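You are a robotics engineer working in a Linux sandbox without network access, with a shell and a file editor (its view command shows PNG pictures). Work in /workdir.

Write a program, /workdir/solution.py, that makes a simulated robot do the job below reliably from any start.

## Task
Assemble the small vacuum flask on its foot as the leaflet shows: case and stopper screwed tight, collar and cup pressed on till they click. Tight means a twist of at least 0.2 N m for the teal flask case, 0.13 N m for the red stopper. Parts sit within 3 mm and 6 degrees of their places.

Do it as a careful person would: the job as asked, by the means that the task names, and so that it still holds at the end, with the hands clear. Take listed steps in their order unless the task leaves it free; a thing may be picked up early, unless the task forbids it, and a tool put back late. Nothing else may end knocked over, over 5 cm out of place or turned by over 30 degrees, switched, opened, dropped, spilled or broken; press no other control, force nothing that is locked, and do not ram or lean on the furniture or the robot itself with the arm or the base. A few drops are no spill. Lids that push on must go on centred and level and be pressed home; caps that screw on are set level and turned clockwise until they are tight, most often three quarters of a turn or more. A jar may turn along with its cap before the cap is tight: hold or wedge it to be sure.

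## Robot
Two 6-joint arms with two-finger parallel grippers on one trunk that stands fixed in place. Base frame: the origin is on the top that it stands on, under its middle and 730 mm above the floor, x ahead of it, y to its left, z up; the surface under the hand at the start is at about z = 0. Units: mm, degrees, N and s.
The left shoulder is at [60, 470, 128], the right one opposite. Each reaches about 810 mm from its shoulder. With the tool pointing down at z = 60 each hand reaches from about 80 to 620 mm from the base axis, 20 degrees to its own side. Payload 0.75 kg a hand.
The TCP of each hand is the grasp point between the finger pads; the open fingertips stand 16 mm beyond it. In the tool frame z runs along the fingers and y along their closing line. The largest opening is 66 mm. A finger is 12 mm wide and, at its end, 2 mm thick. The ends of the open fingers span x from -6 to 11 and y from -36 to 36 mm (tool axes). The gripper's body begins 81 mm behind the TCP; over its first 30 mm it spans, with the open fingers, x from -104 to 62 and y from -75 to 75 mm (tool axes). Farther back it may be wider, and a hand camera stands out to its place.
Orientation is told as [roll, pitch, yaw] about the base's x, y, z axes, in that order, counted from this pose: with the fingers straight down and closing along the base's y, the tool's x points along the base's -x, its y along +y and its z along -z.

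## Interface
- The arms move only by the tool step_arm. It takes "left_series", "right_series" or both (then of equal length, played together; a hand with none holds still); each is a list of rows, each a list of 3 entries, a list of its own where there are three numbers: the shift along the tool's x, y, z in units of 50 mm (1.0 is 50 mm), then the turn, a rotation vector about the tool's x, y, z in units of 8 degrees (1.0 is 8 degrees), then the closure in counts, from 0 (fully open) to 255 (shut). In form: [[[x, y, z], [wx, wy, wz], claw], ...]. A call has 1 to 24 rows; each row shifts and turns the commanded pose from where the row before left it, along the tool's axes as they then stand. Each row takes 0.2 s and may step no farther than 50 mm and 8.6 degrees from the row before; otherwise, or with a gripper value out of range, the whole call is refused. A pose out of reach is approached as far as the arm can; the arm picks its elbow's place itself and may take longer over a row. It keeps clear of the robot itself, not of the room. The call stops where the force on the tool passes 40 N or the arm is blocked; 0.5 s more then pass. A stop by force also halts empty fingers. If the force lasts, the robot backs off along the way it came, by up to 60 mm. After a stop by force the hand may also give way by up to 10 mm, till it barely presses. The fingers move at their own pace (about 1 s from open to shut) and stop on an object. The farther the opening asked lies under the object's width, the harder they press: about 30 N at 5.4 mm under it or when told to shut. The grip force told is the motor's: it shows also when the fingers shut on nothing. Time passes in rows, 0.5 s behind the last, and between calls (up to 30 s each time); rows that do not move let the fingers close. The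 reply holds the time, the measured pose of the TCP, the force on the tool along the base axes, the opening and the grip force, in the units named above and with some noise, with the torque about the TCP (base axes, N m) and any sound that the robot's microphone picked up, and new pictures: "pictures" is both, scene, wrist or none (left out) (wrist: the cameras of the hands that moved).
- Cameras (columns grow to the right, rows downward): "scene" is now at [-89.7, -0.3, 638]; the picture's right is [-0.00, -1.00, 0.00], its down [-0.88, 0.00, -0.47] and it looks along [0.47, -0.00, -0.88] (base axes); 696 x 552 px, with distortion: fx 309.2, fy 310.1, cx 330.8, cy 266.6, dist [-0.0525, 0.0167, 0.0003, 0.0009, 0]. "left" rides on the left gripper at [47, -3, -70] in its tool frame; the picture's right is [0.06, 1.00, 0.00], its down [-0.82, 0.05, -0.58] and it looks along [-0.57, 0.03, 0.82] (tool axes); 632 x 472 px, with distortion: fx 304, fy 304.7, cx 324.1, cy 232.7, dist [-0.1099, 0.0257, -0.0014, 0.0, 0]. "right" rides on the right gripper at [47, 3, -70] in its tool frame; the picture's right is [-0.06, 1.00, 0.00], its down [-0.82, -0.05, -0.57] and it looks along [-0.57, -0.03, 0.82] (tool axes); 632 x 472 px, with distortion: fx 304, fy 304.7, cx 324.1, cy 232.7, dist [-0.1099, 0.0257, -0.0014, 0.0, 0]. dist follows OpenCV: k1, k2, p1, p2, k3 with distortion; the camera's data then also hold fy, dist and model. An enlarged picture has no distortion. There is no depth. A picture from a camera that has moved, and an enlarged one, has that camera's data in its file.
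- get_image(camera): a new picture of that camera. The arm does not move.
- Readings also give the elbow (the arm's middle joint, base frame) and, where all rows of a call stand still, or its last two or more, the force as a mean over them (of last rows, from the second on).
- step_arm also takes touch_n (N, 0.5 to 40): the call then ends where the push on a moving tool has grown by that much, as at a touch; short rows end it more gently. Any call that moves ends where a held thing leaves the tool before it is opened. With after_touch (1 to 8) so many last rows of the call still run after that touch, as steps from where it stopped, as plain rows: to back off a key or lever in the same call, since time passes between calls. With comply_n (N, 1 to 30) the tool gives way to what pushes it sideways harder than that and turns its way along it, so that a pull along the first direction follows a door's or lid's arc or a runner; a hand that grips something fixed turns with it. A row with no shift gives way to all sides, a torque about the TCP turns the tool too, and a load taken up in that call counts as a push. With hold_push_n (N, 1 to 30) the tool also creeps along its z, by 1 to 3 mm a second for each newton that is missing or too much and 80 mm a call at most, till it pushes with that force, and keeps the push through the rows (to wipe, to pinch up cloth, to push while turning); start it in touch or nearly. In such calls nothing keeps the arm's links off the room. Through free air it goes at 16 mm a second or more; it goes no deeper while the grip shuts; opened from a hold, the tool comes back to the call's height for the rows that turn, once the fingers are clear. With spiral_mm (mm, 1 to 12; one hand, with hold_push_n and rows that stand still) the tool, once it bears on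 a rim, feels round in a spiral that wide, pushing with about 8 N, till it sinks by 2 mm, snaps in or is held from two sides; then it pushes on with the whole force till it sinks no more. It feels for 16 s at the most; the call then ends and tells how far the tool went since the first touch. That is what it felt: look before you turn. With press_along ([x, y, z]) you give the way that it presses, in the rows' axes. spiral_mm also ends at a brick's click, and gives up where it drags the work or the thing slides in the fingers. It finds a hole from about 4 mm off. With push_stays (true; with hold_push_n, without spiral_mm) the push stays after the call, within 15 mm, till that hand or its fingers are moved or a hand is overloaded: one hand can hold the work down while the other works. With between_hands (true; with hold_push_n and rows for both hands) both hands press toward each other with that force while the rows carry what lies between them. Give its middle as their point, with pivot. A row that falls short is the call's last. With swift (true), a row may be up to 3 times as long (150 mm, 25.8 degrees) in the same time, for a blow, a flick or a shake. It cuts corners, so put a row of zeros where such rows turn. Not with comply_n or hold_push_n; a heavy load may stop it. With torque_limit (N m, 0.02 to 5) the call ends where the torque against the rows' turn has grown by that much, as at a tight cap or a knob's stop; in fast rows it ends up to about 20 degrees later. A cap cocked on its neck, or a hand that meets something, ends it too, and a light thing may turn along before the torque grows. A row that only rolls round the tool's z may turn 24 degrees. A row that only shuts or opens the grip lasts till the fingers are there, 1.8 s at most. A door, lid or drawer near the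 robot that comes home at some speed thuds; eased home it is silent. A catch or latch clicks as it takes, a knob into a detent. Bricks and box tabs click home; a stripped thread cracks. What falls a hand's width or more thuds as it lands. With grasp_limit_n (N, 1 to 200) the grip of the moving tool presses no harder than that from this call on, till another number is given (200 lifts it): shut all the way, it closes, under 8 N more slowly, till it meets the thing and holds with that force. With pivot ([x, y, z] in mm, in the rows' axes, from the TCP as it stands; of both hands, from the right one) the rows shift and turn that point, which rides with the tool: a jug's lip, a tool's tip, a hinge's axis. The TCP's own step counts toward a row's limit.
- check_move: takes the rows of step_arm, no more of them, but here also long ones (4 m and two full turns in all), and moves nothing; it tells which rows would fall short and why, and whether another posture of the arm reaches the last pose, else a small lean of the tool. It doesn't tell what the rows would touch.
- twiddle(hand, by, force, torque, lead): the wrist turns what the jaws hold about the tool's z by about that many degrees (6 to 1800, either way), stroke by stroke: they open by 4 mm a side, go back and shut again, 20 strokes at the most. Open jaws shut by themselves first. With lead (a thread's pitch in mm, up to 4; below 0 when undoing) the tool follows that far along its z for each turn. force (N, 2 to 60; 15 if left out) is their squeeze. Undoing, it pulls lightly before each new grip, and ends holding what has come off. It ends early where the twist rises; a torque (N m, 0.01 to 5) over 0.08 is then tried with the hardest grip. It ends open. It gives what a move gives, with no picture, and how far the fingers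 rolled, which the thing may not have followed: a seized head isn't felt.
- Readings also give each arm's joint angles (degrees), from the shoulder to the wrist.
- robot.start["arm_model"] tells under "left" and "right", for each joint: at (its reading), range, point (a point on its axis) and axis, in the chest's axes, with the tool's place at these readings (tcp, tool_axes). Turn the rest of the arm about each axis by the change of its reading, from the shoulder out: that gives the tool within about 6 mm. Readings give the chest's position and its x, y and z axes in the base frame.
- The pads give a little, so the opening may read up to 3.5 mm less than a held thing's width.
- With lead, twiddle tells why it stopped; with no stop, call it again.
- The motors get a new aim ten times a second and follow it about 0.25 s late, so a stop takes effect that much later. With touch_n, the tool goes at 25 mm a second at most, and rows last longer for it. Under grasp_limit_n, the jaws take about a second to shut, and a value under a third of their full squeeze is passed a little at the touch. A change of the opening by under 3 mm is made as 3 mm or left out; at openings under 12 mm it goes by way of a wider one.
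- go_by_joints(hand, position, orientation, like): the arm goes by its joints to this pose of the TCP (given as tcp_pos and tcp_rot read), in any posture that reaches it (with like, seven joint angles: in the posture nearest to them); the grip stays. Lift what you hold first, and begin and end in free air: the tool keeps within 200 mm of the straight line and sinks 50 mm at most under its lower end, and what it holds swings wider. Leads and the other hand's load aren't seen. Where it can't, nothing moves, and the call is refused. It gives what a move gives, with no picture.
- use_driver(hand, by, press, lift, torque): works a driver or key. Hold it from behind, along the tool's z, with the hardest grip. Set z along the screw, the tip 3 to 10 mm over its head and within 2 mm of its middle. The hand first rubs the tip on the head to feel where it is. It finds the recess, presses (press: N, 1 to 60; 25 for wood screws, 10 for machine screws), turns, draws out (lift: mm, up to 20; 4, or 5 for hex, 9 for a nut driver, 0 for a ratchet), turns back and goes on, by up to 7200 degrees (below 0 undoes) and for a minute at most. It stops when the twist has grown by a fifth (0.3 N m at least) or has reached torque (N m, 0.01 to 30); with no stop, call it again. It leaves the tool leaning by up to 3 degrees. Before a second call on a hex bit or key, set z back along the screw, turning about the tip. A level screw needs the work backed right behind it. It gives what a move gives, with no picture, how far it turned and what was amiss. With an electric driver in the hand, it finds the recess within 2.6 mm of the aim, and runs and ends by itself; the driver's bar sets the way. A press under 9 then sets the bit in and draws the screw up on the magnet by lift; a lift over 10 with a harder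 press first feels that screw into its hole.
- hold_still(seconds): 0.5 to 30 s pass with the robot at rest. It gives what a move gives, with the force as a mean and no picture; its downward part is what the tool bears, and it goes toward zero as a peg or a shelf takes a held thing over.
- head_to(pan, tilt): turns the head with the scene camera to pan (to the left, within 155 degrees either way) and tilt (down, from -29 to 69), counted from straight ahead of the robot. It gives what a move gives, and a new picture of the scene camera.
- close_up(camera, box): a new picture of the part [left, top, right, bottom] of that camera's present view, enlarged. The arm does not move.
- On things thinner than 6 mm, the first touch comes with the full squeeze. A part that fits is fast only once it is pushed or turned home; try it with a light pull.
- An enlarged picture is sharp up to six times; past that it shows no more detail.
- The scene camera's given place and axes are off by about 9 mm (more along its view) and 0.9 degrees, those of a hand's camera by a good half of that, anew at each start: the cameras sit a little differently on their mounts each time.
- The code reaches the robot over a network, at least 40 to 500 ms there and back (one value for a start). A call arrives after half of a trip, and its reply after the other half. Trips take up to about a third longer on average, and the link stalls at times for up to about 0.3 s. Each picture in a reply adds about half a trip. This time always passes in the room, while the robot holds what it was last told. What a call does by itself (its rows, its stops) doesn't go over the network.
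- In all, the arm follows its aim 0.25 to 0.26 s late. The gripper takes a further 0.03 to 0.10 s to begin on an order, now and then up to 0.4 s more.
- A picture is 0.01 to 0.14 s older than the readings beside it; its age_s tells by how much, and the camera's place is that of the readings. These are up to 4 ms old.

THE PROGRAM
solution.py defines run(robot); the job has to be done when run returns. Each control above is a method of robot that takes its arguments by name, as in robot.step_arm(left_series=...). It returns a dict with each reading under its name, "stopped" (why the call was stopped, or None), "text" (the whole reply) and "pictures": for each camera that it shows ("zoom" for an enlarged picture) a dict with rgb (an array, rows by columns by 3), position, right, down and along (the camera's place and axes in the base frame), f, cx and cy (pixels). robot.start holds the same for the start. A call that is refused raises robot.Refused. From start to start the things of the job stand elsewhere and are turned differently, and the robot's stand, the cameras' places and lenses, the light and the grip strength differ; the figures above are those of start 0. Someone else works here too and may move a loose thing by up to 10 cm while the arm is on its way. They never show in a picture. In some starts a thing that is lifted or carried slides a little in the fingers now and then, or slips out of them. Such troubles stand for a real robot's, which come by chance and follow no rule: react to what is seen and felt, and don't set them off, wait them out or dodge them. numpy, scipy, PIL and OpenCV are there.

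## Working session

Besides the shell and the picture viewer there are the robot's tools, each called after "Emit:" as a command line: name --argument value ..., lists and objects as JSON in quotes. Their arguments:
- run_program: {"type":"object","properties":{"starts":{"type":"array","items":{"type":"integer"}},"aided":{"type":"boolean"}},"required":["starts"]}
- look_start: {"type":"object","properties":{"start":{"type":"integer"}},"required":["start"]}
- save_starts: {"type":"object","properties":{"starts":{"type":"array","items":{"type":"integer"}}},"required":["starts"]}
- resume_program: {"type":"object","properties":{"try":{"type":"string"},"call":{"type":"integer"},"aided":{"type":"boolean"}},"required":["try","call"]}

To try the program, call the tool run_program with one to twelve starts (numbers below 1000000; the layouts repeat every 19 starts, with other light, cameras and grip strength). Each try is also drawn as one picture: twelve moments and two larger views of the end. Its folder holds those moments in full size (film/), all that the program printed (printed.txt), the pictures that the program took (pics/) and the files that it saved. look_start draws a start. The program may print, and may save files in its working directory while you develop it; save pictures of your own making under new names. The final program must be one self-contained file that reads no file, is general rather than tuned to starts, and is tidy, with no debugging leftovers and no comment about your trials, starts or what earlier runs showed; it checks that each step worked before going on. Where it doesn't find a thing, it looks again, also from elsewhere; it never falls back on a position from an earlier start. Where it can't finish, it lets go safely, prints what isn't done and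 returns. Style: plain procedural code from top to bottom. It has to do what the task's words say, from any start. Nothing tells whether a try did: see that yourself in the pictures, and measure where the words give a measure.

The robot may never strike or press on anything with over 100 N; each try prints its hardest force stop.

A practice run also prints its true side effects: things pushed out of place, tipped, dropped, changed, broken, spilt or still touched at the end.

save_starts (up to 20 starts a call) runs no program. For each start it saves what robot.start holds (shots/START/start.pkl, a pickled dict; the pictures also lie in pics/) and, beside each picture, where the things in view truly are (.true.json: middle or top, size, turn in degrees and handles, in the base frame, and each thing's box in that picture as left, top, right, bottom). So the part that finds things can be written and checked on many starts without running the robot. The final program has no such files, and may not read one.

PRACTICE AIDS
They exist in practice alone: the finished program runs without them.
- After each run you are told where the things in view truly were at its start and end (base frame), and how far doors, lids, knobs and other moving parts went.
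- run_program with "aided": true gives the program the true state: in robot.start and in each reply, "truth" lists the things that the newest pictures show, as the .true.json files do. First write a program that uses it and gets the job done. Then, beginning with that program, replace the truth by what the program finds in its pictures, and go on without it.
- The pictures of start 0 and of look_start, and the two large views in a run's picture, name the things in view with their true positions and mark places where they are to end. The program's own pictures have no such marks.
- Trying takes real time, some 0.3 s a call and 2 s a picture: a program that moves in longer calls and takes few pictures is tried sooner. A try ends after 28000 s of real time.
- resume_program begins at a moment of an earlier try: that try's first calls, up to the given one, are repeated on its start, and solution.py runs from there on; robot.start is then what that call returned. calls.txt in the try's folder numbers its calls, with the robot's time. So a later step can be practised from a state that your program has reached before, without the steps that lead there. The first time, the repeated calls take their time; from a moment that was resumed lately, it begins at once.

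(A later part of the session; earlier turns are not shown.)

```bash
cd /workdir; ls; wc -l src/*.py; cat build.sh; cat src/10_geometry.py src/20_estimate.py
```

```text
__pycache__
build.sh
core.py
dev
devtools.py
fing.py
lib0.py
meas.py
mkstate.py
mont.py
pics
plate.py
runs
shots
solution.py
src
start0
sysid.py
sysid2.py
  205 src/10_geometry.py
  170 src/20_estimate.py
  278 src/30_outline.py
  207 src/40_find.py
  146 src/50_motion.py
  319 src/60_plan.py
  185 src/70_look.py
  294 src/80_steps.py
 1804 total
#!/bin/sh
# usage: build.sh [extra files...]
cd /workdir; cat src/[0-9]*.py > core.py; cat core.py "$@" > solution.py; python3 -m py_compile solution.py
"""Assemble the small vacuum flask on its foot.

Everything is measured by matching the outlines of known shapes to the edges in the
pictures. One Kalman filter holds the poses of the parts, the places of the cameras and
the errors of both arms, so every picture also refines the calibration.

Units are mm and degrees. A pose is a 4 x 4 matrix in the base frame. A part's own frame
has its origin in the middle of its lower end and z along its axis, as it sits in the flask.
"""
import warnings
from copy import copy, deepcopy
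from functools import lru_cache
from itertools import chain, islice, product
from types import SimpleNamespace

import cv2
import numpy as np
from numpy.linalg import inv, norm
from scipy.optimize import minimize
from scipy.spatial.transform import Rotation

HANDS = ("left", "right")
PARTS = ("cushion", "liner", "ring", "seal", "case", "collar", "stopper", "cup")
SOFT = ("cushion", "seal")
LONG = ("liner", "case")

# Sections (radius, height) of the round things, counter-clockwise.
PROFILE = {
    "foot": [(0, 5), (33.5, 5), (33.5, 17.2), (24.95, 17.2), (24.95, 26.6), (21.85, 26.6),
             (20.6, 25.3), (20.6, 16.5), (0, 16.5)],
    "stand": [(0, 0), (31, 0), (31, 42), (24.5, 42), (24.5, 15), (0, 15)],
    "cushion": [(6.9, 0), (18.5, 0), (20, 1.5), (20, 18), (19, 19), (11, 19), (6.9, 15)],
    "liner": [(0, 0), (2.3, 0), (5, 6), (5.8, 13.5), (17, 13.5), (21.3, 16.5), (23.5, 22),
              (23.5, 117), (22, 120.3), (15.6, 128), (14.6, 130.5), (14.6, 151), (12, 151),
              (12, 130), (0, 130)],
    "ring": [(21, 0), (25.5, 0), (25.5, 9), (23, 13), (15.55, 13), (15.55, 5.1)],
    "seal": [(15.7, 0), (19, 0), (19, 10), (18, 11), (11.5, 11), (11.5, 8.3), (15.7, 8.3)],
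    "case": [(27, 0), (29.5, 0), (29.5, 147), (26, 147), (26, 157), (22.45, 157),
             (22.45, 176), (17, 176), (17, 157), (27, 144)],
    "collar": [(12.9, 0), (16.05, 0), (16.05, 11), (23, 11), (24.5, 21), (14.9, 21),
               (12.9, 19)],
    "stopper": [(0, 0), (12, 0), (12, 13), (18.5, 13), (18.5, 28), (17.5, 29), (0, 29)],
    "cup": [(27, 0), (29.5, 0), (29.5, 40.7), (24, 58), (0, 58), (0, 55), (22, 55),
            (27, 40.7)],
}
RADIUS = {name: max(r for r, z in section) for name, section in PROFILE.items()}
HEIGHT = {name: max(z for r, z in section) for name, section in PROFILE.items()}

# The tilts at which a thing can rest on the table; at the first it is laid out.
RESTS = {"foot": (0,), "stand": (0,), "cushion": (0, 180, 90), "liner": (90, 180),
         "ring": (0, 180, 90), "seal": (0, 180, 90), "case": (90, 0, 180),
         "collar": (0, 180, 57.7), "stopper": (0, 180, 63.4, 90), "cup": (0, 180, 90, 107.6)}

# For each part: what it goes on, its height on that when it is home, and how much higher it
# is when it rests there loosely and when the two first meet.
SEAT = {"cushion": ("foot", 17.3, 0, 9.3), "liner": ("cushion", 5.5, 0, 13.5),
        "ring": ("liner", 122.5, 0, 28.5), "seal": ("liner", 143, 0, 8),
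        "case": ("foot", 18, 8, 160), "collar": ("case", 165, 1.3, 11),
        "stopper": ("collar", 6.5, 10, 14.5), "cup": ("collar", -17, 1.5, 53)}

# The plate under the foot and its four clamps, as (low corner, high corner).
PLATE = np.array([[(-50, -55, 0), (50, 55, 5)],
                  [(33.2, -12, 5), (44, 12, 14.2)], [(-44, -12, 5), (-33.2, 12, 14.2)],
                  [(-12, 33.2, 5), (12, 44, 14.2)], [(-12, -44, 5), (12, -33.2, 14.2)]])


# ---------------------------------------------------------------- poses

def frame(place=(0, 0, 0), turn=(0, 0, 0)):
    """The pose with this position and rotation vector."""
    pose = np.eye(4)
    pose[:3, :3] = cv2.Rodrigues(np.radians(np.array(turn, float)))[0]
    pose[:3, 3] = place
    return pose


def nudged(pose, step):
    """The pose after a shift and a turn along its own axes."""
    return pose @ frame(step[:3], step[3:])


def gap(start, end):
    """The shift and turn, along the first pose's axes, that lead to the second."""
    step = inv(start) @ end
    return np.r_[step[:3, 3], Rotation.from_matrix(step[:3, :3]).as_rotvec(degrees=True)]


def apply(pose, points):
    return np.asarray(points, float) @ pose[:3, :3].T + pose[:3, 3]


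def lifted(pose, height):
    return frame((0, 0, height)) @ pose


def spun(pose, turn):
    return pose @ frame(turn=(0, 0, turn))


def angle(a, b):
    return np.degrees(np.arccos(np.clip(np.dot(a, b) / (norm(a) * norm(b)), -1, 1)))


def tilt_of(pose):
    return angle(pose[:3, 2], (0, 0, 1))


# ---------------------------------------------------------------- the arms

SHOULDER = {"left": np.array([60.0, 470, 128]), "right": np.array([60.0, -470, 128])}
JOINT_SIGN = {"left": np.array([-1, 1, 1, -1, 1, -1]), "right": np.ones(6)}
JOINT_AXIS = np.eye(3)[[2, 1, 1, 0, 1, 0]]
JOINT_STEP = np.array([(0, 0, 0), (0, 0, 0), (59.55, 0, 300), (300, 0, 0), (0, 0, 0), (0, 0, 0)])
# The camera's post with its socket, and the arms' sockets, as (one end, other end, radius).
TRUNK = [((0, 0, 0), (0, 0, 10), 58), ((0, 0, 10), (0, 0, 55), 45),
         ((0, 0, 55), (-120, 0, 450), 24),
         ((60, 470, 0), (60, 470, 15), 115), ((60, -470, 0), (60, -470, 15), 115),
         ((60, 470, 15), (60, 470, 150), 75), ((60, -470, 15), (60, -470, 150), 75)]
REACH = 597
FLANGE = frame((199.8, 0, 0), (0, 90, 0))
DOWN = frame(turn=(0, 180, 0))

# A finger's cross-sections (z, least x, most x, thickness), and the gripper's body as boxes.
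FINGER = np.array([(16.5, -1, 8.5, 2), (6, -5.5, 10.5, 8), (-12, -12, 13, 16), (-45, -20, 20, 26),
                   (-81, -25, 25, 32)])
PALM = np.array([[(-35, -75, -111), (35, 75, -81)], [(-104, -35, -140), (0, 35, -85)],
                 [(-40, -35, -200), (40, 35, -111)], [(35, -25, -105), (62, 25, -65)]])

# The joint ranges in use: they keep the elbows off the trunk and the room beside the table.
JOINT_LOW = np.array([-40, -28, 17, -150, 12, -171])
JOINT_HIGH = np.array([75.5, 66, 170, 150, 122, 171])


def link_poses(hand, joints):
    """The poses of the six joints and of the tool."""
    pose, poses = frame(SHOULDER[hand]), []
    turns = JOINT_SIGN[hand] * joints - [0, 0, 90, 0, 0, 0]
    for step, axis, turn in zip(JOINT_STEP, JOINT_AXIS, turns):
        pose = pose @ frame(step, axis * turn)
        poses.append(pose)
    return poses + [pose @ FLANGE]


def joints_for(hand, tool):
    """The joint angles that put the tool there; the arm stretches toward what is too far."""
    wrist = tool[:3, 3] - FLANGE[0, 3] * tool[:3, 2] - SHOULDER[hand]
    upper, fore, far = norm(JOINT_STEP[2]), JOINT_STEP[3, 0], norm(wrist)
    at_shoulder, at_elbow = np.degrees(np.arccos(np.clip(
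        [(upper ** 2 + far ** 2 - fore ** 2) / (2 * upper * far),
         (upper ** 2 + fore ** 2 - far ** 2) / (2 * upper * fore)], -1, 1)))
    crank = angle(JOINT_STEP[2], (0, 0, 1))
    waist = np.degrees(np.arctan2(wrist[1], wrist[0]))
    shoulder = angle(wrist, (0, 0, 1)) - at_shoulder - crank
    elbow = 180 - at_elbow + crank
    forearm = frame(turn=(0, 0, waist)) @ frame(turn=(0, shoulder + elbow - 90, 0))
    rest = forearm[:3, :3].T @ tool[:3, :3] @ FLANGE[:3, :3].T
    roll, bend, spin = np.degrees([np.arctan2(rest[1, 0], -rest[2, 0]),
                                   np.arccos(np.clip(rest[0, 0], -1, 1)),
                                   np.arctan2(rest[0, 1], rest[0, 2])])
    return JOINT_SIGN[hand] * np.array([waist, shoulder, elbow, roll, bend, spin])


def backed(hand, tool, distance):
    """The tool drawn back along its fingers, leaning toward the shoulder if the arm is too short."""
    tool = tool @ frame((0, 0, -distance))
    for _ in range(12):
        shoulder = apply(inv(tool), SHOULDER[hand])
        if norm(shoulder + [0, 0, FLANGE[0, 3]]) < REACH:
            break
        tool = tool @ frame(turn=np.cross(shoulder, (0, 0, 1)) / norm(shoulder[:2]))
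    return tool


def joint_loads(hand, joints):
    """The pull of gravity on each joint, in units of roughly the forearm's."""
    poses = link_poses(hand, joints)
    masses = ((2, 0.3, poses[2][:3, 3]), (3, 0.7, poses[3][:3, 3]),
              (6, 0.5, apply(poses[6], (-20, 0, 0))))
    loads = np.zeros(6)
    for j in range(6):
        axis = poses[j][:3, :3] @ JOINT_AXIS[j] * JOINT_SIGN[hand][j]
        arm = sum(mass * (place - poses[j][:3, 3]) for link, mass, place in masses if link > j)
        loads[j] = (axis[1] * arm[0] - axis[0] * arm[1]) / 300
    return loads


def joint_errors(hand, joints, errors):
    """How far the true joint angles lie from those read: offsets, flex and a local rest."""
    return errors[:6] + errors[6:12] * joint_loads(hand, joints) + errors[12:]


def hand_boxes(opening):
    """The gripper as boxes in the tool frame: eight for the fingers, then its body."""
    fingers = []
    for (far, *_), (near, x0, x1, thick) in zip(FINGER, FINGER[1:]):
        fingers += [[(x0, opening / 2, near), (x1, opening / 2 + thick, far)],
                    [(x0, -opening / 2 - thick, near), (x1, -opening / 2, far)]]
    return np.r_[fingers, PALM]


def leaning(tilt, heading=0):
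    """A tool pointing down, then tilted toward the heading; above 0 its camera goes under."""
    return frame(turn=(0, 0, heading)) @ frame(turn=(0, -tilt, 0)) @ DOWN


# ---------------------------------------------------------------- the estimate

ARM_ERRORS = np.r_[np.zeros(6), 0, 0.45, -0.6, 2.5, 2, 0, np.zeros(6)]
ARM_DOUBT = np.r_[2, 2, 2, 4, 2, 2, 0, 0.3, 0.5, 1.2, 1, 0, 0.04, 0.04, 0.05, 0.12, 0.1, 0.1]


def new_job(robot):
    """All that is known: readings, poses with their parents, and their joint covariance."""
    job = SimpleNamespace(
        robot=robot, slot={}, pose={}, parent={}, tool={}, joints={}, opening={}, aim={},
        claw={hand: 0 for hand in HANDS}, errors={hand: ARM_ERRORS.copy() for hand in HANDS},
        lens={}, tiles=[], leaflet=None, calibrated=[], done=[], upset={}, failed=[],
        grasp=None, held_width=0, heard="")
    size = 0
    for name in HANDS + ("left camera", "right camera", "scene camera", *PROFILE):
        count = len(ARM_ERRORS) if name in HANDS else 6
        job.slot[name] = np.arange(size, size + count)
        size += count
    job.cover = np.zeros((size, size))
    take_readings(job, robot.start)
    for hand in HANDS:
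        doubt_arm(job, hand)
        mount = inv(job.tool[hand]) @ camera_pose(robot.start["pictures"][hand])
        put(job, hand + " camera", hand, mount, [4.5, 4.5, 4.5, 0.6, 0.6, 0.6])
        job.aim[hand] = None
    return job


def doubt_arm(job, hand):
    """Take an arm's errors to be as uncertain as before any picture."""
    job.cover[job.slot[hand]] = job.cover[:, job.slot[hand]] = 0
    job.cover[job.slot[hand], job.slot[hand]] = ARM_DOUBT ** 2


def imagined(job):
    """A copy of what is known, to try something out on."""
    return SimpleNamespace(**{key: value if key in ("robot", "reply", "lens") else deepcopy(value)
                              for key, value in vars(job).items()})


def camera_pose(picture):
    pose = frame(picture["position"])
    axes = np.column_stack([picture["right"], picture["down"], picture["along"]])
    pose[:3, :3] = Rotation.from_matrix(axes).as_matrix()
    return pose


def take_readings(job, reply):
    """Note where the arms are; their local errors are forgotten as far as they have moved."""
    for hand in HANDS:
        tool = frame(reply[hand + "_tcp_pos"])
        turn = Rotation.from_euler("xyz", reply[hand + "_tcp_rot"], degrees=True)
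        tool[:3, :3] = turn.as_matrix() @ DOWN[:3, :3]
        joints = joints_for(hand, tool)
        keep = np.exp(-(norm(joints - job.joints.get(hand, joints)) / 50) ** 1.5)
        local = job.slot[hand][12:]
        job.errors[hand][12:] *= keep
        job.cover[local] *= keep
        job.cover[:, local] *= keep
        job.cover[local, local] += (1 - keep ** 2) * ARM_DOUBT[12:] ** 2
        job.tool[hand], job.joints[hand] = tool, joints
        job.opening[hand] = reply[hand + "_opening"]
    job.reply = reply


def put(job, name, parent, pose, doubt, about=None):
    """Believe that a thing is at this pose on its parent, give or take the doubt."""
    job.pose[name], job.parent[name] = pose, parent
    job.cover[job.slot[name]] = job.cover[:, job.slot[name]] = 0
    loosen(job, name, doubt, about)


def forget(job, name):
    del job.pose[name], job.parent[name]


def lose(job, part):
    """Note that a part may now lie anywhere and any way up, and how its axis last stood."""
    job.upset[part] = where(job, part)[:3, 2]
    forget(job, part)
    if part in job.done:
        job.done.remove(part)


def load_of(job, hand):
    return next((part for part in PARTS if job.parent.get(part) == hand), None)


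def loosen(job, name, doubt, about=None):
    """Allow for shifts and turns of this size along the thing's axes, or those of `about`."""
    between = np.eye(4) if about is None else inv(job.pose[name]) @ about
    turn, root = between[:3, :3], np.zeros((6, 6))
    root[:3, :3] = root[3:, 3:] = turn
    root[:3, 3:] = np.radians(np.cross(between[:3, 3], turn.T).T)
    job.cover[np.ix_(job.slot[name], job.slot[name])] += root * np.square(doubt) @ root.T


def middle(name, pose):
    return apply(pose, (0, 0, HEIGHT[name] / 2))


def put_on_table(job, name, pose, shift, turn):
    put(job, name, None, pose, [shift, shift, 0.1, 0.1, 0.1, turn], frame(middle(name, pose)))


def tool_at(job, hand, joints, change=0):
    """The true pose of the tool when the joints read so."""
    return link_poses(hand, joints + joint_errors(hand, joints, job.errors[hand] + change))[6]


def reading_for(job, hand, tool):
    """What the joints have to read for the tool to be truly there."""
    joints = joints_for(hand, tool)
    return joints - joint_errors(hand, joints, job.errors[hand])


def where(job, name, change=None):
    """A thing's pose in the base frame, optionally after a change of the estimate."""
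    if name is None:
        return np.eye(4)
    own = np.zeros(len(job.slot[name])) if change is None else change[job.slot[name]]
    if name in HANDS:
        return tool_at(job, name, job.joints[name], own)
    return where(job, job.parent[name], change) @ nudged(job.pose[name], own)


def relation(job, viewer, name):
    """A thing's pose as seen from another, and how that depends on the estimate."""
    pose = inv(where(job, viewer)) @ where(job, name)
    slope = np.zeros((6, len(job.cover)))
    for link in (viewer, name):
        while link is not None:
            for i in job.slot[link]:
                if job.cover[i, i] > 0:
                    change = np.zeros(len(job.cover))
                    change[i] = 0.01
                    moved = inv(where(job, viewer, change)) @ where(job, name, change)
                    slope[:, i] = gap(pose, moved) / 0.01
            link = job.parent.get(link)
    return pose, slope


def seat_of(job, part):
    """Where a part belongs: upright, and centred on what it goes on."""
    under, home, _, _ = SEAT[part]
    pose = where(job, under)
    x, y, _ = apply(pose, (0, 0, HEIGHT[under]))
    return frame((x, y, pose[2, 3] + home))


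def put_in_seat(job, part, height):
    under = SEAT[part][0]
    pose = inv(where(job, under)) @ lifted(seat_of(job, part), height)
    put(job, part, under, pose, [0.7, 0.7, 1.2, 1, 1, 0.1])


def absorb(job, fit):
    """Correct the whole estimate by what the match of one outline has shown."""
    before = fit.slope @ job.cover @ fit.slope.T + fit.shape_doubt
    after = inv(inv(before) + fit.weight)
    gain = job.cover @ fit.slope.T @ inv(before)
    change = gain @ after @ fit.pull
    job.cover -= gain @ (before - after) @ gain.T
    job.cover = (job.cover + job.cover.T) / 2
    for hand in HANDS:
        job.errors[hand] += change[job.slot[hand]]
    for name in job.pose:
        job.pose[name] = nudged(job.pose[name], change[job.slot[name]])
```

```bash
cd /workdir; cat src/30_outline.py src/40_find.py
```

```text
# ---------------------------------------------------------------- outlines

# The edges of an open finger that its camera sees, with y counted from the pad.
FINGER_EDGES = np.array([[(8.5, 0, 16), (-1, -0.1, 15.8)], [(-1, -0.1, 15.8), (-11.7, 2.9, -12.6)],
                         [(8.3, 1.9, 17.2), (10.2, 7.85, 5.8)]])


def behind_round(section, points, eye):
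    """Which points a solid of revolution hides from the eye, all in the solid's frame."""
    a = np.array(section, float)
    b = np.roll(a, -1, 0)
    px, py, pz = points.T[:, :, None]
    dx, dy, dz = (eye - points).T[:, :, None]
    flat = a[:, 1] == b[:, 1]
    with np.errstate(all="ignore"):
        t = (a[flat, 1] - pz) / dz
        r = np.hypot(px + t * dx, py + t * dy)
        hidden = ((t > 0) & (t < 1) & ((r - a[flat, 0]) * (r - b[flat, 0]) < 0)).any(1)
        a, b = a[~flat], b[~flat]
        taper = (b[:, 0] - a[:, 0]) / (b[:, 1] - a[:, 1])
        r = a[:, 0] + taper * (pz - a[:, 1])
        square, linear = dx * dx + dy * dy - (taper * dz) ** 2, px * dx + py * dy - r * taper * dz
        root = np.sqrt(linear ** 2 - square * (px * px + py * py - r * r))
        for t in ((-linear - root) / square, (-linear + root) / square):
            z = pz + t * dz
            hidden |= ((t > 0) & (t < 1) & ((z - a[:, 1]) * (z - b[:, 1]) < 0)).any(1)
    return hidden


def behind_boxes(boxes, points, eye):
    """Which points these boxes hide from the eye."""
    t = (boxes - points[:, None, None]) / (eye - points + 1e-9)[:, None, None]
    enter, leave = t.min(2).max(2), t.max(2).min(2)
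    return ((enter < leave) & (leave > 0) & (enter < 1)).any(1)


def round_edges(section, eye, spacing):
    """Points and tangents of the rims and silhouettes of a solid of revolution."""
    a = np.array(section, float)
    run = np.roll(a, -1, 0) - a
    normal = run[:, ::-1] * [1, -1] / norm(run, axis=1)[:, None]
    far, facing = np.hypot(eye[0], eye[1]), np.arctan2(eye[1], eye[0])
    rows = []
    for i, (r, z) in enumerate(a):
        if r > 0:
            turn = np.linspace(0, 2 * np.pi, int(2 * np.pi * r / spacing) + 4, endpoint=False)
            below, above = [n[0] * (far * np.cos(turn - facing) - r) + n[1] * (eye[2] - z) > 0
                            for n in (normal[i - 1], normal[i])]
            sharp = normal[i - 1] @ normal[i] < 0.75
            out = normal[i - 1] + normal[i]
            rows += [(t, r, 0, z, 0, 1, 0, out[0], 0, out[1])
                     for t in turn[(below != above) | (below & sharp)]]
        if normal[i, 0] > 0.05:
            reach = r - normal[i, 1] * (eye[2] - z) / normal[i, 0]
            if abs(reach) < far:
                count = max(1, int(norm(run[i]) / spacing))
                rows += [(facing + side * np.arccos(reach / far), r + u * run[i, 0], 0,
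                          z + u * run[i, 1], run[i, 0], 0, run[i, 1], normal[i, 0], 0, normal[i, 1])
                         for side in (-1, 1) for u in (np.arange(count) + 0.5) / count]
    rows = np.array(rows)
    turn = Rotation.from_rotvec(rows[:, :1] * [0, 0, 1])
    points, tangents, outward = (turn.apply(rows[:, k:k + 3]) for k in (1, 4, 7))
    seen = ~behind_round(section, points + 0.15 * outward, eye)
    return points[seen], tangents[seen] / norm(tangents[seen], axis=1)[:, None]


def straight_edges(lines, spacing):
    points, tangents = [], []
    for start, end in lines:
        count = int(norm(end - start) / spacing)
        points += [start + (end - start) * (k + 1) / (count + 1) for k in range(count)]
        tangents += [(end - start) / norm(end - start)] * count
    return np.array(points), np.array(tangents)


def foot_edges(eye):
    """The level edges of the plate, its clamps and the foot's eight flats, and the boss."""
    corners = np.pi / 8 + np.pi / 4 * np.arange(8)
    loops = [np.c_[35.72 * np.cos(corners), 35.72 * np.sin(corners), np.full(8, z)] for z in (5, 17.3)]
    loops += [np.array([(x0, y0, z), (x1, y0, z), (x1, y1, z), (x0, y1, z)])
              for (x0, y0, low), (x1, y1, high) in PLATE for z in (low, high)]
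    points, tangents = straight_edges(
        [line for loop in loops for line in zip(loop, np.roll(loop, -1, 0))], 3)
    sight = (eye - points) / norm(eye - points, axis=1)[:, None]
    seen = ~behind_boxes(PLATE, points + 0.1 * sight, eye)
    seen &= ~behind_round(PROFILE["foot"], points + 0.8 * sight, eye)
    rims, along = round_edges(PROFILE["foot"], eye, 3)
    boss = rims[:, 2] > 26
    return np.r_[points[seen], rims[boss]], np.r_[tangents[seen], along[boss]]


def visible_edges(job, viewer, name, poses=None):
    """The edges of a thing, in its frame, that nothing known hides from a camera."""
    poses = poses or {other: where(job, other) for other in (*HANDS, *job.pose)}
    eye = (inv(poses[name]) @ poses[viewer])[:3, 3]
    if name in HANDS:
        finger = FINGER_EDGES + [0, job.opening[name] / 2, 0]
        return straight_edges(np.r_[finger, finger * [1, -1, 1]], 0.7)
    if name == "foot":
        points, tangents = foot_edges(eye)
    else:
        points, tangents = round_edges(PROFILE[name], eye, 2.5 if name in LONG else 1.5)
    seen = np.ones(len(points), bool)
    for other in poses:
        into = inv(poses[other])
        there, origin = apply(into @ poses[name], points), (into @ poses[viewer])[:3, 3]
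        if other in HANDS:
            boxes = hand_boxes(job.opening[other])
            seen &= ~behind_boxes(boxes[:8] if viewer.startswith(other) else boxes, there, origin)
        elif other in PROFILE and other != name:
            seen &= ~behind_round(PROFILE[other], there + 0.3 * (origin - there) / norm(eye), origin)
    return points[seen], tangents[seen]


# ---------------------------------------------------------------- matching outlines to pictures

# The share of an outline that has to meet edges; what mirrors or glares shows fewer of its own.
LEAST_SHARE = {"liner": 0.35, "cup": 0.45}


def prepared(picture, viewer):
    """A picture with what the matching needs: even noise, and edge directions."""
    smooth = cv2.GaussianBlur(16 * np.sqrt(picture["rgb"].astype(np.float32) + 8), (0, 0), 1)
    across, down = (cv2.Sobel(smooth, cv2.CV_32F, *order) / 8 for order in ((1, 0), (0, 1)))
    doubled = np.dstack([(across ** 2 - down ** 2).sum(2), (2 * across * down).sum(2)])
    power = norm(doubled, axis=2)
    grain = max(0.5, np.sqrt(np.median(power)))
    ridges = cv2.GaussianBlur(doubled / (power + 12 * grain ** 2)[..., None], (0, 0), 1.5)
    return dict(picture, viewer=viewer, size=np.array(power.shape[::-1]), smooth=smooth,
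                ridges=ridges, grain=grain)


def project(picture, points):
    """The pixels of points that are given in the camera's frame."""
    depth = np.maximum(points[..., 2], 1e-3)
    x, y = points[..., 0] / depth, points[..., 1] / depth
    k1, k2, p1, p2 = picture.get("dist", np.zeros(4))[:4]
    r2 = np.minimum(x * x + y * y, 3)
    swell = 1 + k1 * r2 + k2 * r2 * r2
    x, y = (x * swell + 2 * p1 * x * y + p2 * (r2 + 2 * x * x),
            y * swell + 2 * p2 * x * y + p1 * (r2 + 2 * y * y))
    return np.stack([picture["cx"] + picture["f"] * x,
                     picture["cy"] + picture.get("fy", picture["f"]) * y], -1)


def in_picture(picture, pose, points, margin=5):
    local = apply(pose, points)
    pixels = project(picture, local)
    inside = (pixels > margin) & (pixels < picture["size"] - margin)
    return inside.all(-1) & (local[..., 2] > 0.5 * norm(local, axis=-1))


def drawn(picture, pose, points, tangents):
    """Pixels and normals of an outline, and how the pixels follow a step of its pose."""
    pixels = project(picture, apply(pose, points))
    by_shift = np.stack([project(picture, apply(pose, points + 0.01 * axis)) - pixels
                         for axis in np.eye(3)], -1) / 0.01
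    along = (by_shift @ tangents[..., None])[..., 0]
    normals = along[:, ::-1] * [1, -1] / (norm(along, axis=1)[:, None] + 1e-9)
    by_turn = np.radians(np.cross(points[:, None], by_shift))
    return pixels, normals, np.concatenate([by_shift, by_turn], -1)


def nearest_edges(picture, pixels, normals, reach):
    """How far along each normal the likeliest edge lies, and whether there is one."""
    steps = np.arange(-reach - 2, reach + 3)
    section = 0
    for beside in (-2, 0, 2):
        at = (pixels + beside * normals[:, ::-1] * [1, -1])[:, None]
        at = (at + steps[:, None] * normals[:, None]).astype(np.float32)
        section = section + cv2.remap(picture["smooth"], at, None, cv2.INTER_LINEAR,
                                      borderMode=cv2.BORDER_REPLICATE) / 3
    rise = norm(section[:, 2:] - section[:, :-2], axis=2) / 2 / picture["grain"]
    inner, steps = rise[:, 1:-1], steps[2:-2]
    peak = (inner >= rise[:, :-2]) & (inner > rise[:, 2:]) & (inner > 1.8)
    worth = peak * np.log1p(inner) * np.exp(-(steps / reach) ** 2)
    best, row = worth.argmax(1), np.arange(len(pixels))
    left, top, right = rise[row, best], rise[row, best + 1], rise[row, best + 2]
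    fine = np.clip(0.5 * (left - right) / (left - 2 * top + right - 1e-9), -0.5, 0.5)
    return steps[best] + fine, worth[row, best] > 0


def rough_step(picture, pose, points, tangents, cover):
    """Search the whole range of likely poses for the one whose outline meets most edges."""
    pixels, normals, slope = drawn(picture, pose, points, tangents)
    size, axes = np.linalg.eigh(cover)
    root = axes * np.sqrt(size)
    slide = slope.mean(0) @ root
    warp = (normals[:, None] @ (slope @ root - slide))[:, 0]
    _, spread, ways = np.linalg.svd(warp / np.sqrt(len(points)), full_matrices=False)
    grids = [np.arange(-n, n + 1) * 2.5 / s for s in spread[:2] for n in [min(7, int(s * 1.2 + 0.5))]]
    drift = slide @ slide.T + np.eye(2)
    reach = int(min(110, 3.5 * np.sqrt(drift.diagonal().max())))
    shifts = np.mgrid[-reach:reach + 1, -reach:reach + 1][::-1].transpose(1, 2, 0)
    unlikely = (shifts @ inv(drift) * shifts).sum(-1)
    first, second = np.pad(picture["ridges"].transpose(2, 0, 1), [(0, 0)] + [(reach, reach)] * 2)
    every = slice(None, None, max(1, len(points) // 120))
    best = -np.inf, pixels
    for amounts in product(*grids):
        trial = nudged(pose, root @ (amounts @ ways[:2]))
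        moved, normals, _ = drawn(picture, trial, points, tangents)
        moved += pixels.mean(0) - moved.mean(0)
        corners = np.clip(moved[every].round(), 0, picture["size"] - 1)
        score = np.zeros(unlikely.shape, np.float32)
        for (u, v), (a, b) in zip(corners.astype(int), normals[every].tolist()):
            window = slice(v, v + 2 * reach + 1), slice(u, u + 2 * reach + 1)
            score += (a * a - b * b) * first[window] + 2 * a * b * second[window]
        score = score / len(corners) - 0.004 * (unlikely + np.dot(amounts, amounts))
        if score.max() > best[0]:
            best = score.max(), moved + shifts.reshape(-1, 2)[score.argmax()]
    step = np.zeros(6)
    for _ in range(3):
        pixels, _, slope = drawn(picture, nudged(pose, step), points, tangents)
        slope = slope.reshape(-1, 6)
        wanted = slope.T @ ((best[1] - pixels).ravel() + slope @ step)
        step = np.linalg.solve(slope.T @ slope + 4 * len(points) * inv(cover) / 10, wanted)
    return step


def match(job, picture, name):
    """Fit a thing's outline to a picture. Gives the share of it that met edges, among others."""
    viewer = picture["viewer"]
    pose, slope = relation(job, viewer, name)
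    sight = inv(pose)[:3, 3]
    shape_doubt = np.diag([0.1, 0.1, 0.1, 0.05, 0.05, 0.05]) ** 2
    size_doubt = 0.7 if name in SOFT and job.parent[name] in HANDS else 0.1
    shape_doubt[:3, :3] += np.outer(sight, sight) * (size_doubt / RADIUS.get(name, 20)) ** 2
    before = slope @ job.cover @ slope.T + shape_doubt
    fit = SimpleNamespace(slope=slope, shape_doubt=shape_doubt, step=np.zeros(6),
                          share=0.0, count=0, surprise=0.0, pose=where(job, name))
    poses = {other: where(job, other) for other in (*HANDS, *job.pose)}
    for reach in (None, 4, 3, 3, 2, 2):
        if reach in (None, 4):
            poses[name] = poses[viewer] @ nudged(pose, fit.step)
            points, tangents = visible_edges(job, viewer, name, poses)
            inside = in_picture(picture, nudged(pose, fit.step), points)
            points, tangents = points[inside], tangents[inside]
            if len(points) < 20:
                return fit
        if reach is None:
            fit.step = rough_step(picture, pose, points, tangents, before)
            continue
        pixels, normals, by_step = drawn(picture, nudged(pose, fit.step), points, tangents)
        rows = (normals[:, None] @ by_step)[:, 0]
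        offset, found = nearest_edges(picture, pixels, normals, reach)
        offset += rows @ fit.step
        for _ in range(4):
            miss = offset - rows @ fit.step
            weight = found / (1 + (miss / (0.25 * reach)) ** 2) * 100 / len(points)
            fit.weight, fit.pull = rows.T @ (rows * weight[:, None]), rows.T @ (weight * offset)
            fit.step = np.linalg.solve(fit.weight + inv(before), fit.pull)
    fit.share, fit.count = np.mean(found & (abs(miss) < 1)), len(points)
    fit.surprise = np.sqrt(fit.step @ inv(before) @ fit.step)
    fit.pose = poses[viewer] @ nudged(pose, fit.step)
    return fit


def measure(job, picture, name):
    """Match a thing and, where the match is good and believable, take it into the estimate."""
    fit = match(job, picture, name)
    good = fit.share >= LEAST_SHARE.get(name, 0.5) and fit.surprise < 6
    if good:
        absorb(job, fit)
    return good


def track(job, picture, name, doubt, about=None):
    """Measure a thing that may have shifted by this much, if a shift explains the picture better."""
    trial = imagined(job)
    loosen(trial, name, doubt, about)
    if match(trial, picture, name).share > match(job, picture, name).share + 0.05:
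        if not measure(trial, picture, name):
            return False
        vars(job).update(vars(trial))
        return True
    return measure(job, picture, name)


# ---------------------------------------------------------------- finding things on the table

# Colours as ranges of log(red / green), log(blue / green) and log(green), less the table's.
COLOUR = {
    "case": [(-2, -0.25), (-1, 1), (-1, 2)],
    "foot": [(-2, -0.25), (-1, 1), (-1, 2)],
    "stand": [(-0.25, -0.05), (-0.2, 0.16), (-1.5, 1)],
    "cup": [(-0.27, -0.04), (-0.3, 0.35), (-0.7, 2)],
    "liner": [(-2, -0.06), (-1, 1), (-2, 2)],
    "collar": [(-0.27, -0.04), (-0.3, 0.3), (-0.3, 2)],
    "seal": [(-0.27, -0.05), (0.07, 0.4), (-0.2, 2)],
    "cushion": [(-0.3, -0.06), (0.05, 0.4), (-3, -0.05)],
    "ring": [(0.15, 3), (-3, -0.15), (-2, 2)],
    "stopper": [(0.2, 3), (-0.15, 1), (-2, 2)],
}
WORK_AREA = np.array([(-70, -560), (560, 560)])

# The leaflet's sloping face, from the middle of its lower edge.
LEAFLET = np.array([(0, -210, 0), (0, 210, 0), (96, 210, 265), (96, -210, 265)])


def table_grid(spacing):
    (x0, y0), (x1, y1) = WORK_AREA
    return np.mgrid[x0:x1:spacing, y0:y1:spacing, 0:1].reshape(3, -1).T.astype(float)


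def sample(job, picture, values, points):
    """A map's values where these points of the room lie in the picture, 0.4 outside it."""
    local = apply(inv(where(job, picture["viewer"])), points)
    pixels = project(picture, local).reshape(-1, 2).round().astype(int)
    kept = np.clip(pixels, 0, np.array(values.shape[1::-1]) - 1)
    found = values[kept[:, 1], kept[:, 0]].astype(np.float32)
    found[(kept != pixels).any(1)] = 0.4
    return found.reshape(points.shape[:-1] + values.shape[2:])


def tints(job, picture):
    """Each pixel's colour relative to the table's."""
    red, green, blue = np.log(cv2.GaussianBlur(picture["rgb"], (0, 0), 1) + np.float32(6)).T
    tint = np.array([red - green, blue - green, green]).T
    spots = table_grid(15)
    spots = spots[in_picture(picture, inv(where(job, picture["viewer"])), spots)]
    table = sample(job, picture, tint, spots)
    return tint - np.median(table[table[:, 0] >= np.median(table[:, 0])], axis=0)


def solid_points(name):
    """Points spread through a round thing's material."""
    section = np.array(PROFILE[name], np.float32)
    step = max(2, HEIGHT[name] / 16)
    inside = [(r, z) for r in np.arange(1, RADIUS[name] * (0.8 if name == "liner" else 1), 1.5)
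              for z in np.arange(step / 2, HEIGHT[name], step)
              if cv2.pointPolygonTest(section, (r, z), False) > 0]
    r, z = np.array(inside)[np.linspace(0, len(inside) - 1, 90).astype(int)].T
    turn = 2.4 * np.arange(len(r))
    return np.c_[r * np.cos(turn), r * np.sin(turn), z]


@lru_cache(maxsize=None)
def hull_points(name):
    turn = np.linspace(0, 2 * np.pi, 16, endpoint=False)
    return np.array([(r * np.cos(t), r * np.sin(t), z) for r, z in PROFILE[name] for t in turn])


def blot(job, picture, mask, points):
    """Mark the convex area that these points of the room cover in the picture."""
    local = apply(inv(where(job, picture["viewer"])), points)
    local = local[local[:, 2] > 0.3 * norm(local, axis=1)]
    if len(local) > 2:
        cv2.fillConvexPoly(mask, cv2.convexHull(project(picture, local).astype(np.int32)), 1)


def find_leaflet(job, picture, tint):
    """The leaflet's lower edge is where the wood ends along a line of its length."""
    pale = tint[..., 0] < -0.08
    along = np.linspace(-205, 205, 21)
    inside = np.array([(x, y, 0) for x in (4, 12) for y in along])
    outside = np.array([(-5, y, 0) for y in along] + [(5, y, 0) for y in (-230, -220, 220, 230)])
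    places = np.mgrid[330:640:3, -300:300:10, 0:1].reshape(3, -1).T
    best = 0.4, None
    for turn in np.arange(-12, 13, 1.5):
        pose = frame(turn=(0, 0, turn))
        within, around = (sample(job, picture, pale, places[:, None] + apply(pose, points)).mean(1)
                          for points in (inside, outside))
        if (within - around).max() > best[0]:
            best = (within - around).max(), frame(places[(within - around).argmax()]) @ pose
    return best[1]


def on_table(name, tilt):
    """The pose of a thing that touches the table over the origin, its axis tilted so far."""
    if name == "foot":
        return np.eye(4)
    pose = frame(turn=(0, tilt, 0)) @ frame((0, 0, -HEIGHT[name] / 2))
    return lifted(pose, -apply(pose, hull_points(name))[:, 2].min())


def of_colour(tint, name):
    low, high = np.array(COLOUR[name]).T
    return ((tint > low) & (tint < high)).all(-1)


def likely_poses(job, picture, coloured, name, rest):
    """The few poses in which a thing best fills a patch of its colour."""
    inside = apply(rest, solid_points(name))
    hull = apply(rest, hull_points(name))
    ways = np.array([(np.cos(t), np.sin(t), 0) for t in np.arange(20) * np.pi / 10])
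    high = hull[:, 2].max()
    outside = hull[(hull @ ways.T).argmax(0)] * [1, 1, 0] + ways * (high / 2 + 4) + [0, 0, high / 2]
    places = table_grid(4)
    near = inside[norm(inside[:, :2], axis=1).argsort()[:40:4]]
    places = places[sample(job, picture, coloured, places[:, None] + near).mean(1) > 0.45]
    scored = []
    for turn in [0] if abs(rest[2, 2]) > 0.99 else range(0, 360, 10):
        pose = frame(turn=(0, 0, turn))
        within, around = (sample(job, picture, coloured, places[:, None] + apply(pose, points)).mean(1)
                          for points in (inside, outside))
        score = within - 0.5 * around
        scored += [(score[i], frame(places[i]) @ pose @ rest) for i in score.argsort()[-60:]]
    chosen = []
    for score, pose in sorted(scored, key=lambda entry: -entry[0]):
        if score > 0.4 and len(chosen) < 5 and not any(
                norm(middle(name, pose) - middle(name, other)) < 20
                and angle(pose[:3, 2], other[:3, 2]) < 25 for other in chosen):
            chosen.append(pose)
    return chosen


def overlap(picture, view, coloured, name, pose):
    """How well the patch that a thing would fill in this pose agrees with its colour, up to 1."""
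    rings = apply(pose, hull_points(name)).reshape(-1, 16, 3)
    if name == "liner":
        # Its sides mirror the table, and only a strip along its top shows as grey.
        spokes = rings - rings.mean(1, keepdims=True)
        rings = rings - 0.3 * spokes + norm(spokes, axis=2, keepdims=True) * [0, 0, 0.36]
    pixels = project(picture, apply(view, rings))
    low = np.clip(pixels.min((0, 1)) - 12, 0, picture["size"] - 1).astype(int)
    high = np.clip(pixels.max((0, 1)) + 12, 1, picture["size"]).astype(int)
    window = coloured[low[1]:high[1], low[0]:high[0]]
    patch = np.zeros(window.shape, np.uint8)
    corners = [np.roll(pixels - low, shift, (0, 1)) for shift in ((0, 0), (0, 1), (1, 1), (1, 0))]
    for facet in (8 * np.stack(corners, 2)).astype(np.int32).reshape(-1, 4, 2):
        cv2.fillConvexPoly(patch, facet, 1, shift=3)
    hits = patch[window == 1].sum()
    return hits / ((window == 1).sum() + patch[window == 0].sum() + 0.1 * (patch.sum() - hits) + 1)


def best_overlap(job, picture, coloured, name, pose):
    """Shift and turn a thing on the table till it covers its colour best."""
    view, about = inv(where(job, picture["viewer"])), frame(middle(name, pose))
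    turning = 0 if abs(pose[2, 2]) > 0.99 else 150 / HEIGHT[name]

    def moved(step):
        return about @ frame((*step[:2], 0), (0, 0, step[2] * turning)) @ inv(about) @ pose

    best = minimize(lambda step: -overlap(picture, view, coloured, name, moved(step)), np.zeros(3),
                    method="Nelder-Mead",
                    options=dict(initial_simplex=5 * np.eye(4, 3, -1), xatol=0.7, fatol=0.02))
    return -best.fun, moved(best.x)


def find(job, picture, coloured, name, tilts):
    """Search a whole picture for a thing by colour and outline, and note where it is."""
    best = 0, None
    for tilt in tilts:
        for pose in likely_poses(job, picture, coloured, name, on_table(name, tilt)):
            score, pose = best_overlap(job, picture, coloured, name, pose)
            trial = imagined(job)
            shift, turn = (1.2, 1) if name == "liner" else (3, 1 if name == "foot" else 6)
            put_on_table(trial, name, pose, shift, turn)
            fit = match(trial, picture, name)
            score += fit.share * (0.3 if name == "liner" else 1)
            if name in job.upset and abs(pose[2, 2]) < 0.1:
                score += 0.08 * pose[:3, 2] @ job.upset[name]
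            if fit.share > LEAST_SHARE.get(name, 0.55) and score > best[0]:
                loosen(trial, name, [100, 100, 0, 0, 0, 0], frame(middle(name, pose)))
                absorb(trial, fit)
                best = score, trial
    if best[1] is not None:
        vars(job).update(vars(best[1]))
    return best[1] is not None


def search(job, picture, names):
    """Find these things in a picture, the large ones first."""
    tint = tints(job, picture)
    taken = np.zeros(tint.shape[:2], np.uint8)
    if job.leaflet is None:
        job.leaflet = find_leaflet(job, picture, tint)
    if job.leaflet is not None:
        blot(job, picture, taken, apply(job.leaflet, LEAFLET))
    for start, end, radius in TRUNK:
        blot(job, picture, taken, np.array([
            np.add(point, (radius * np.cos(t), radius * np.sin(t), 0))
            for point in (start, end) for t in range(19)]))
    for name in sorted(COLOUR, key=lambda name: name in names):
        if name in names:
            coloured = np.where(taken, np.float32(0.3), of_colour(tint, name))
            if name in job.upset or not find(job, picture, coloured, name, RESTS[name][:1]):
                find(job, picture, coloured, name, RESTS[name])
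        if name in job.pose:
            shape = hull_points(name)
            if name == "foot":
                shape = np.r_[shape, list(product(*PLATE[0].T))]
            blot(job, picture, taken, apply(where(job, name), shape))
```

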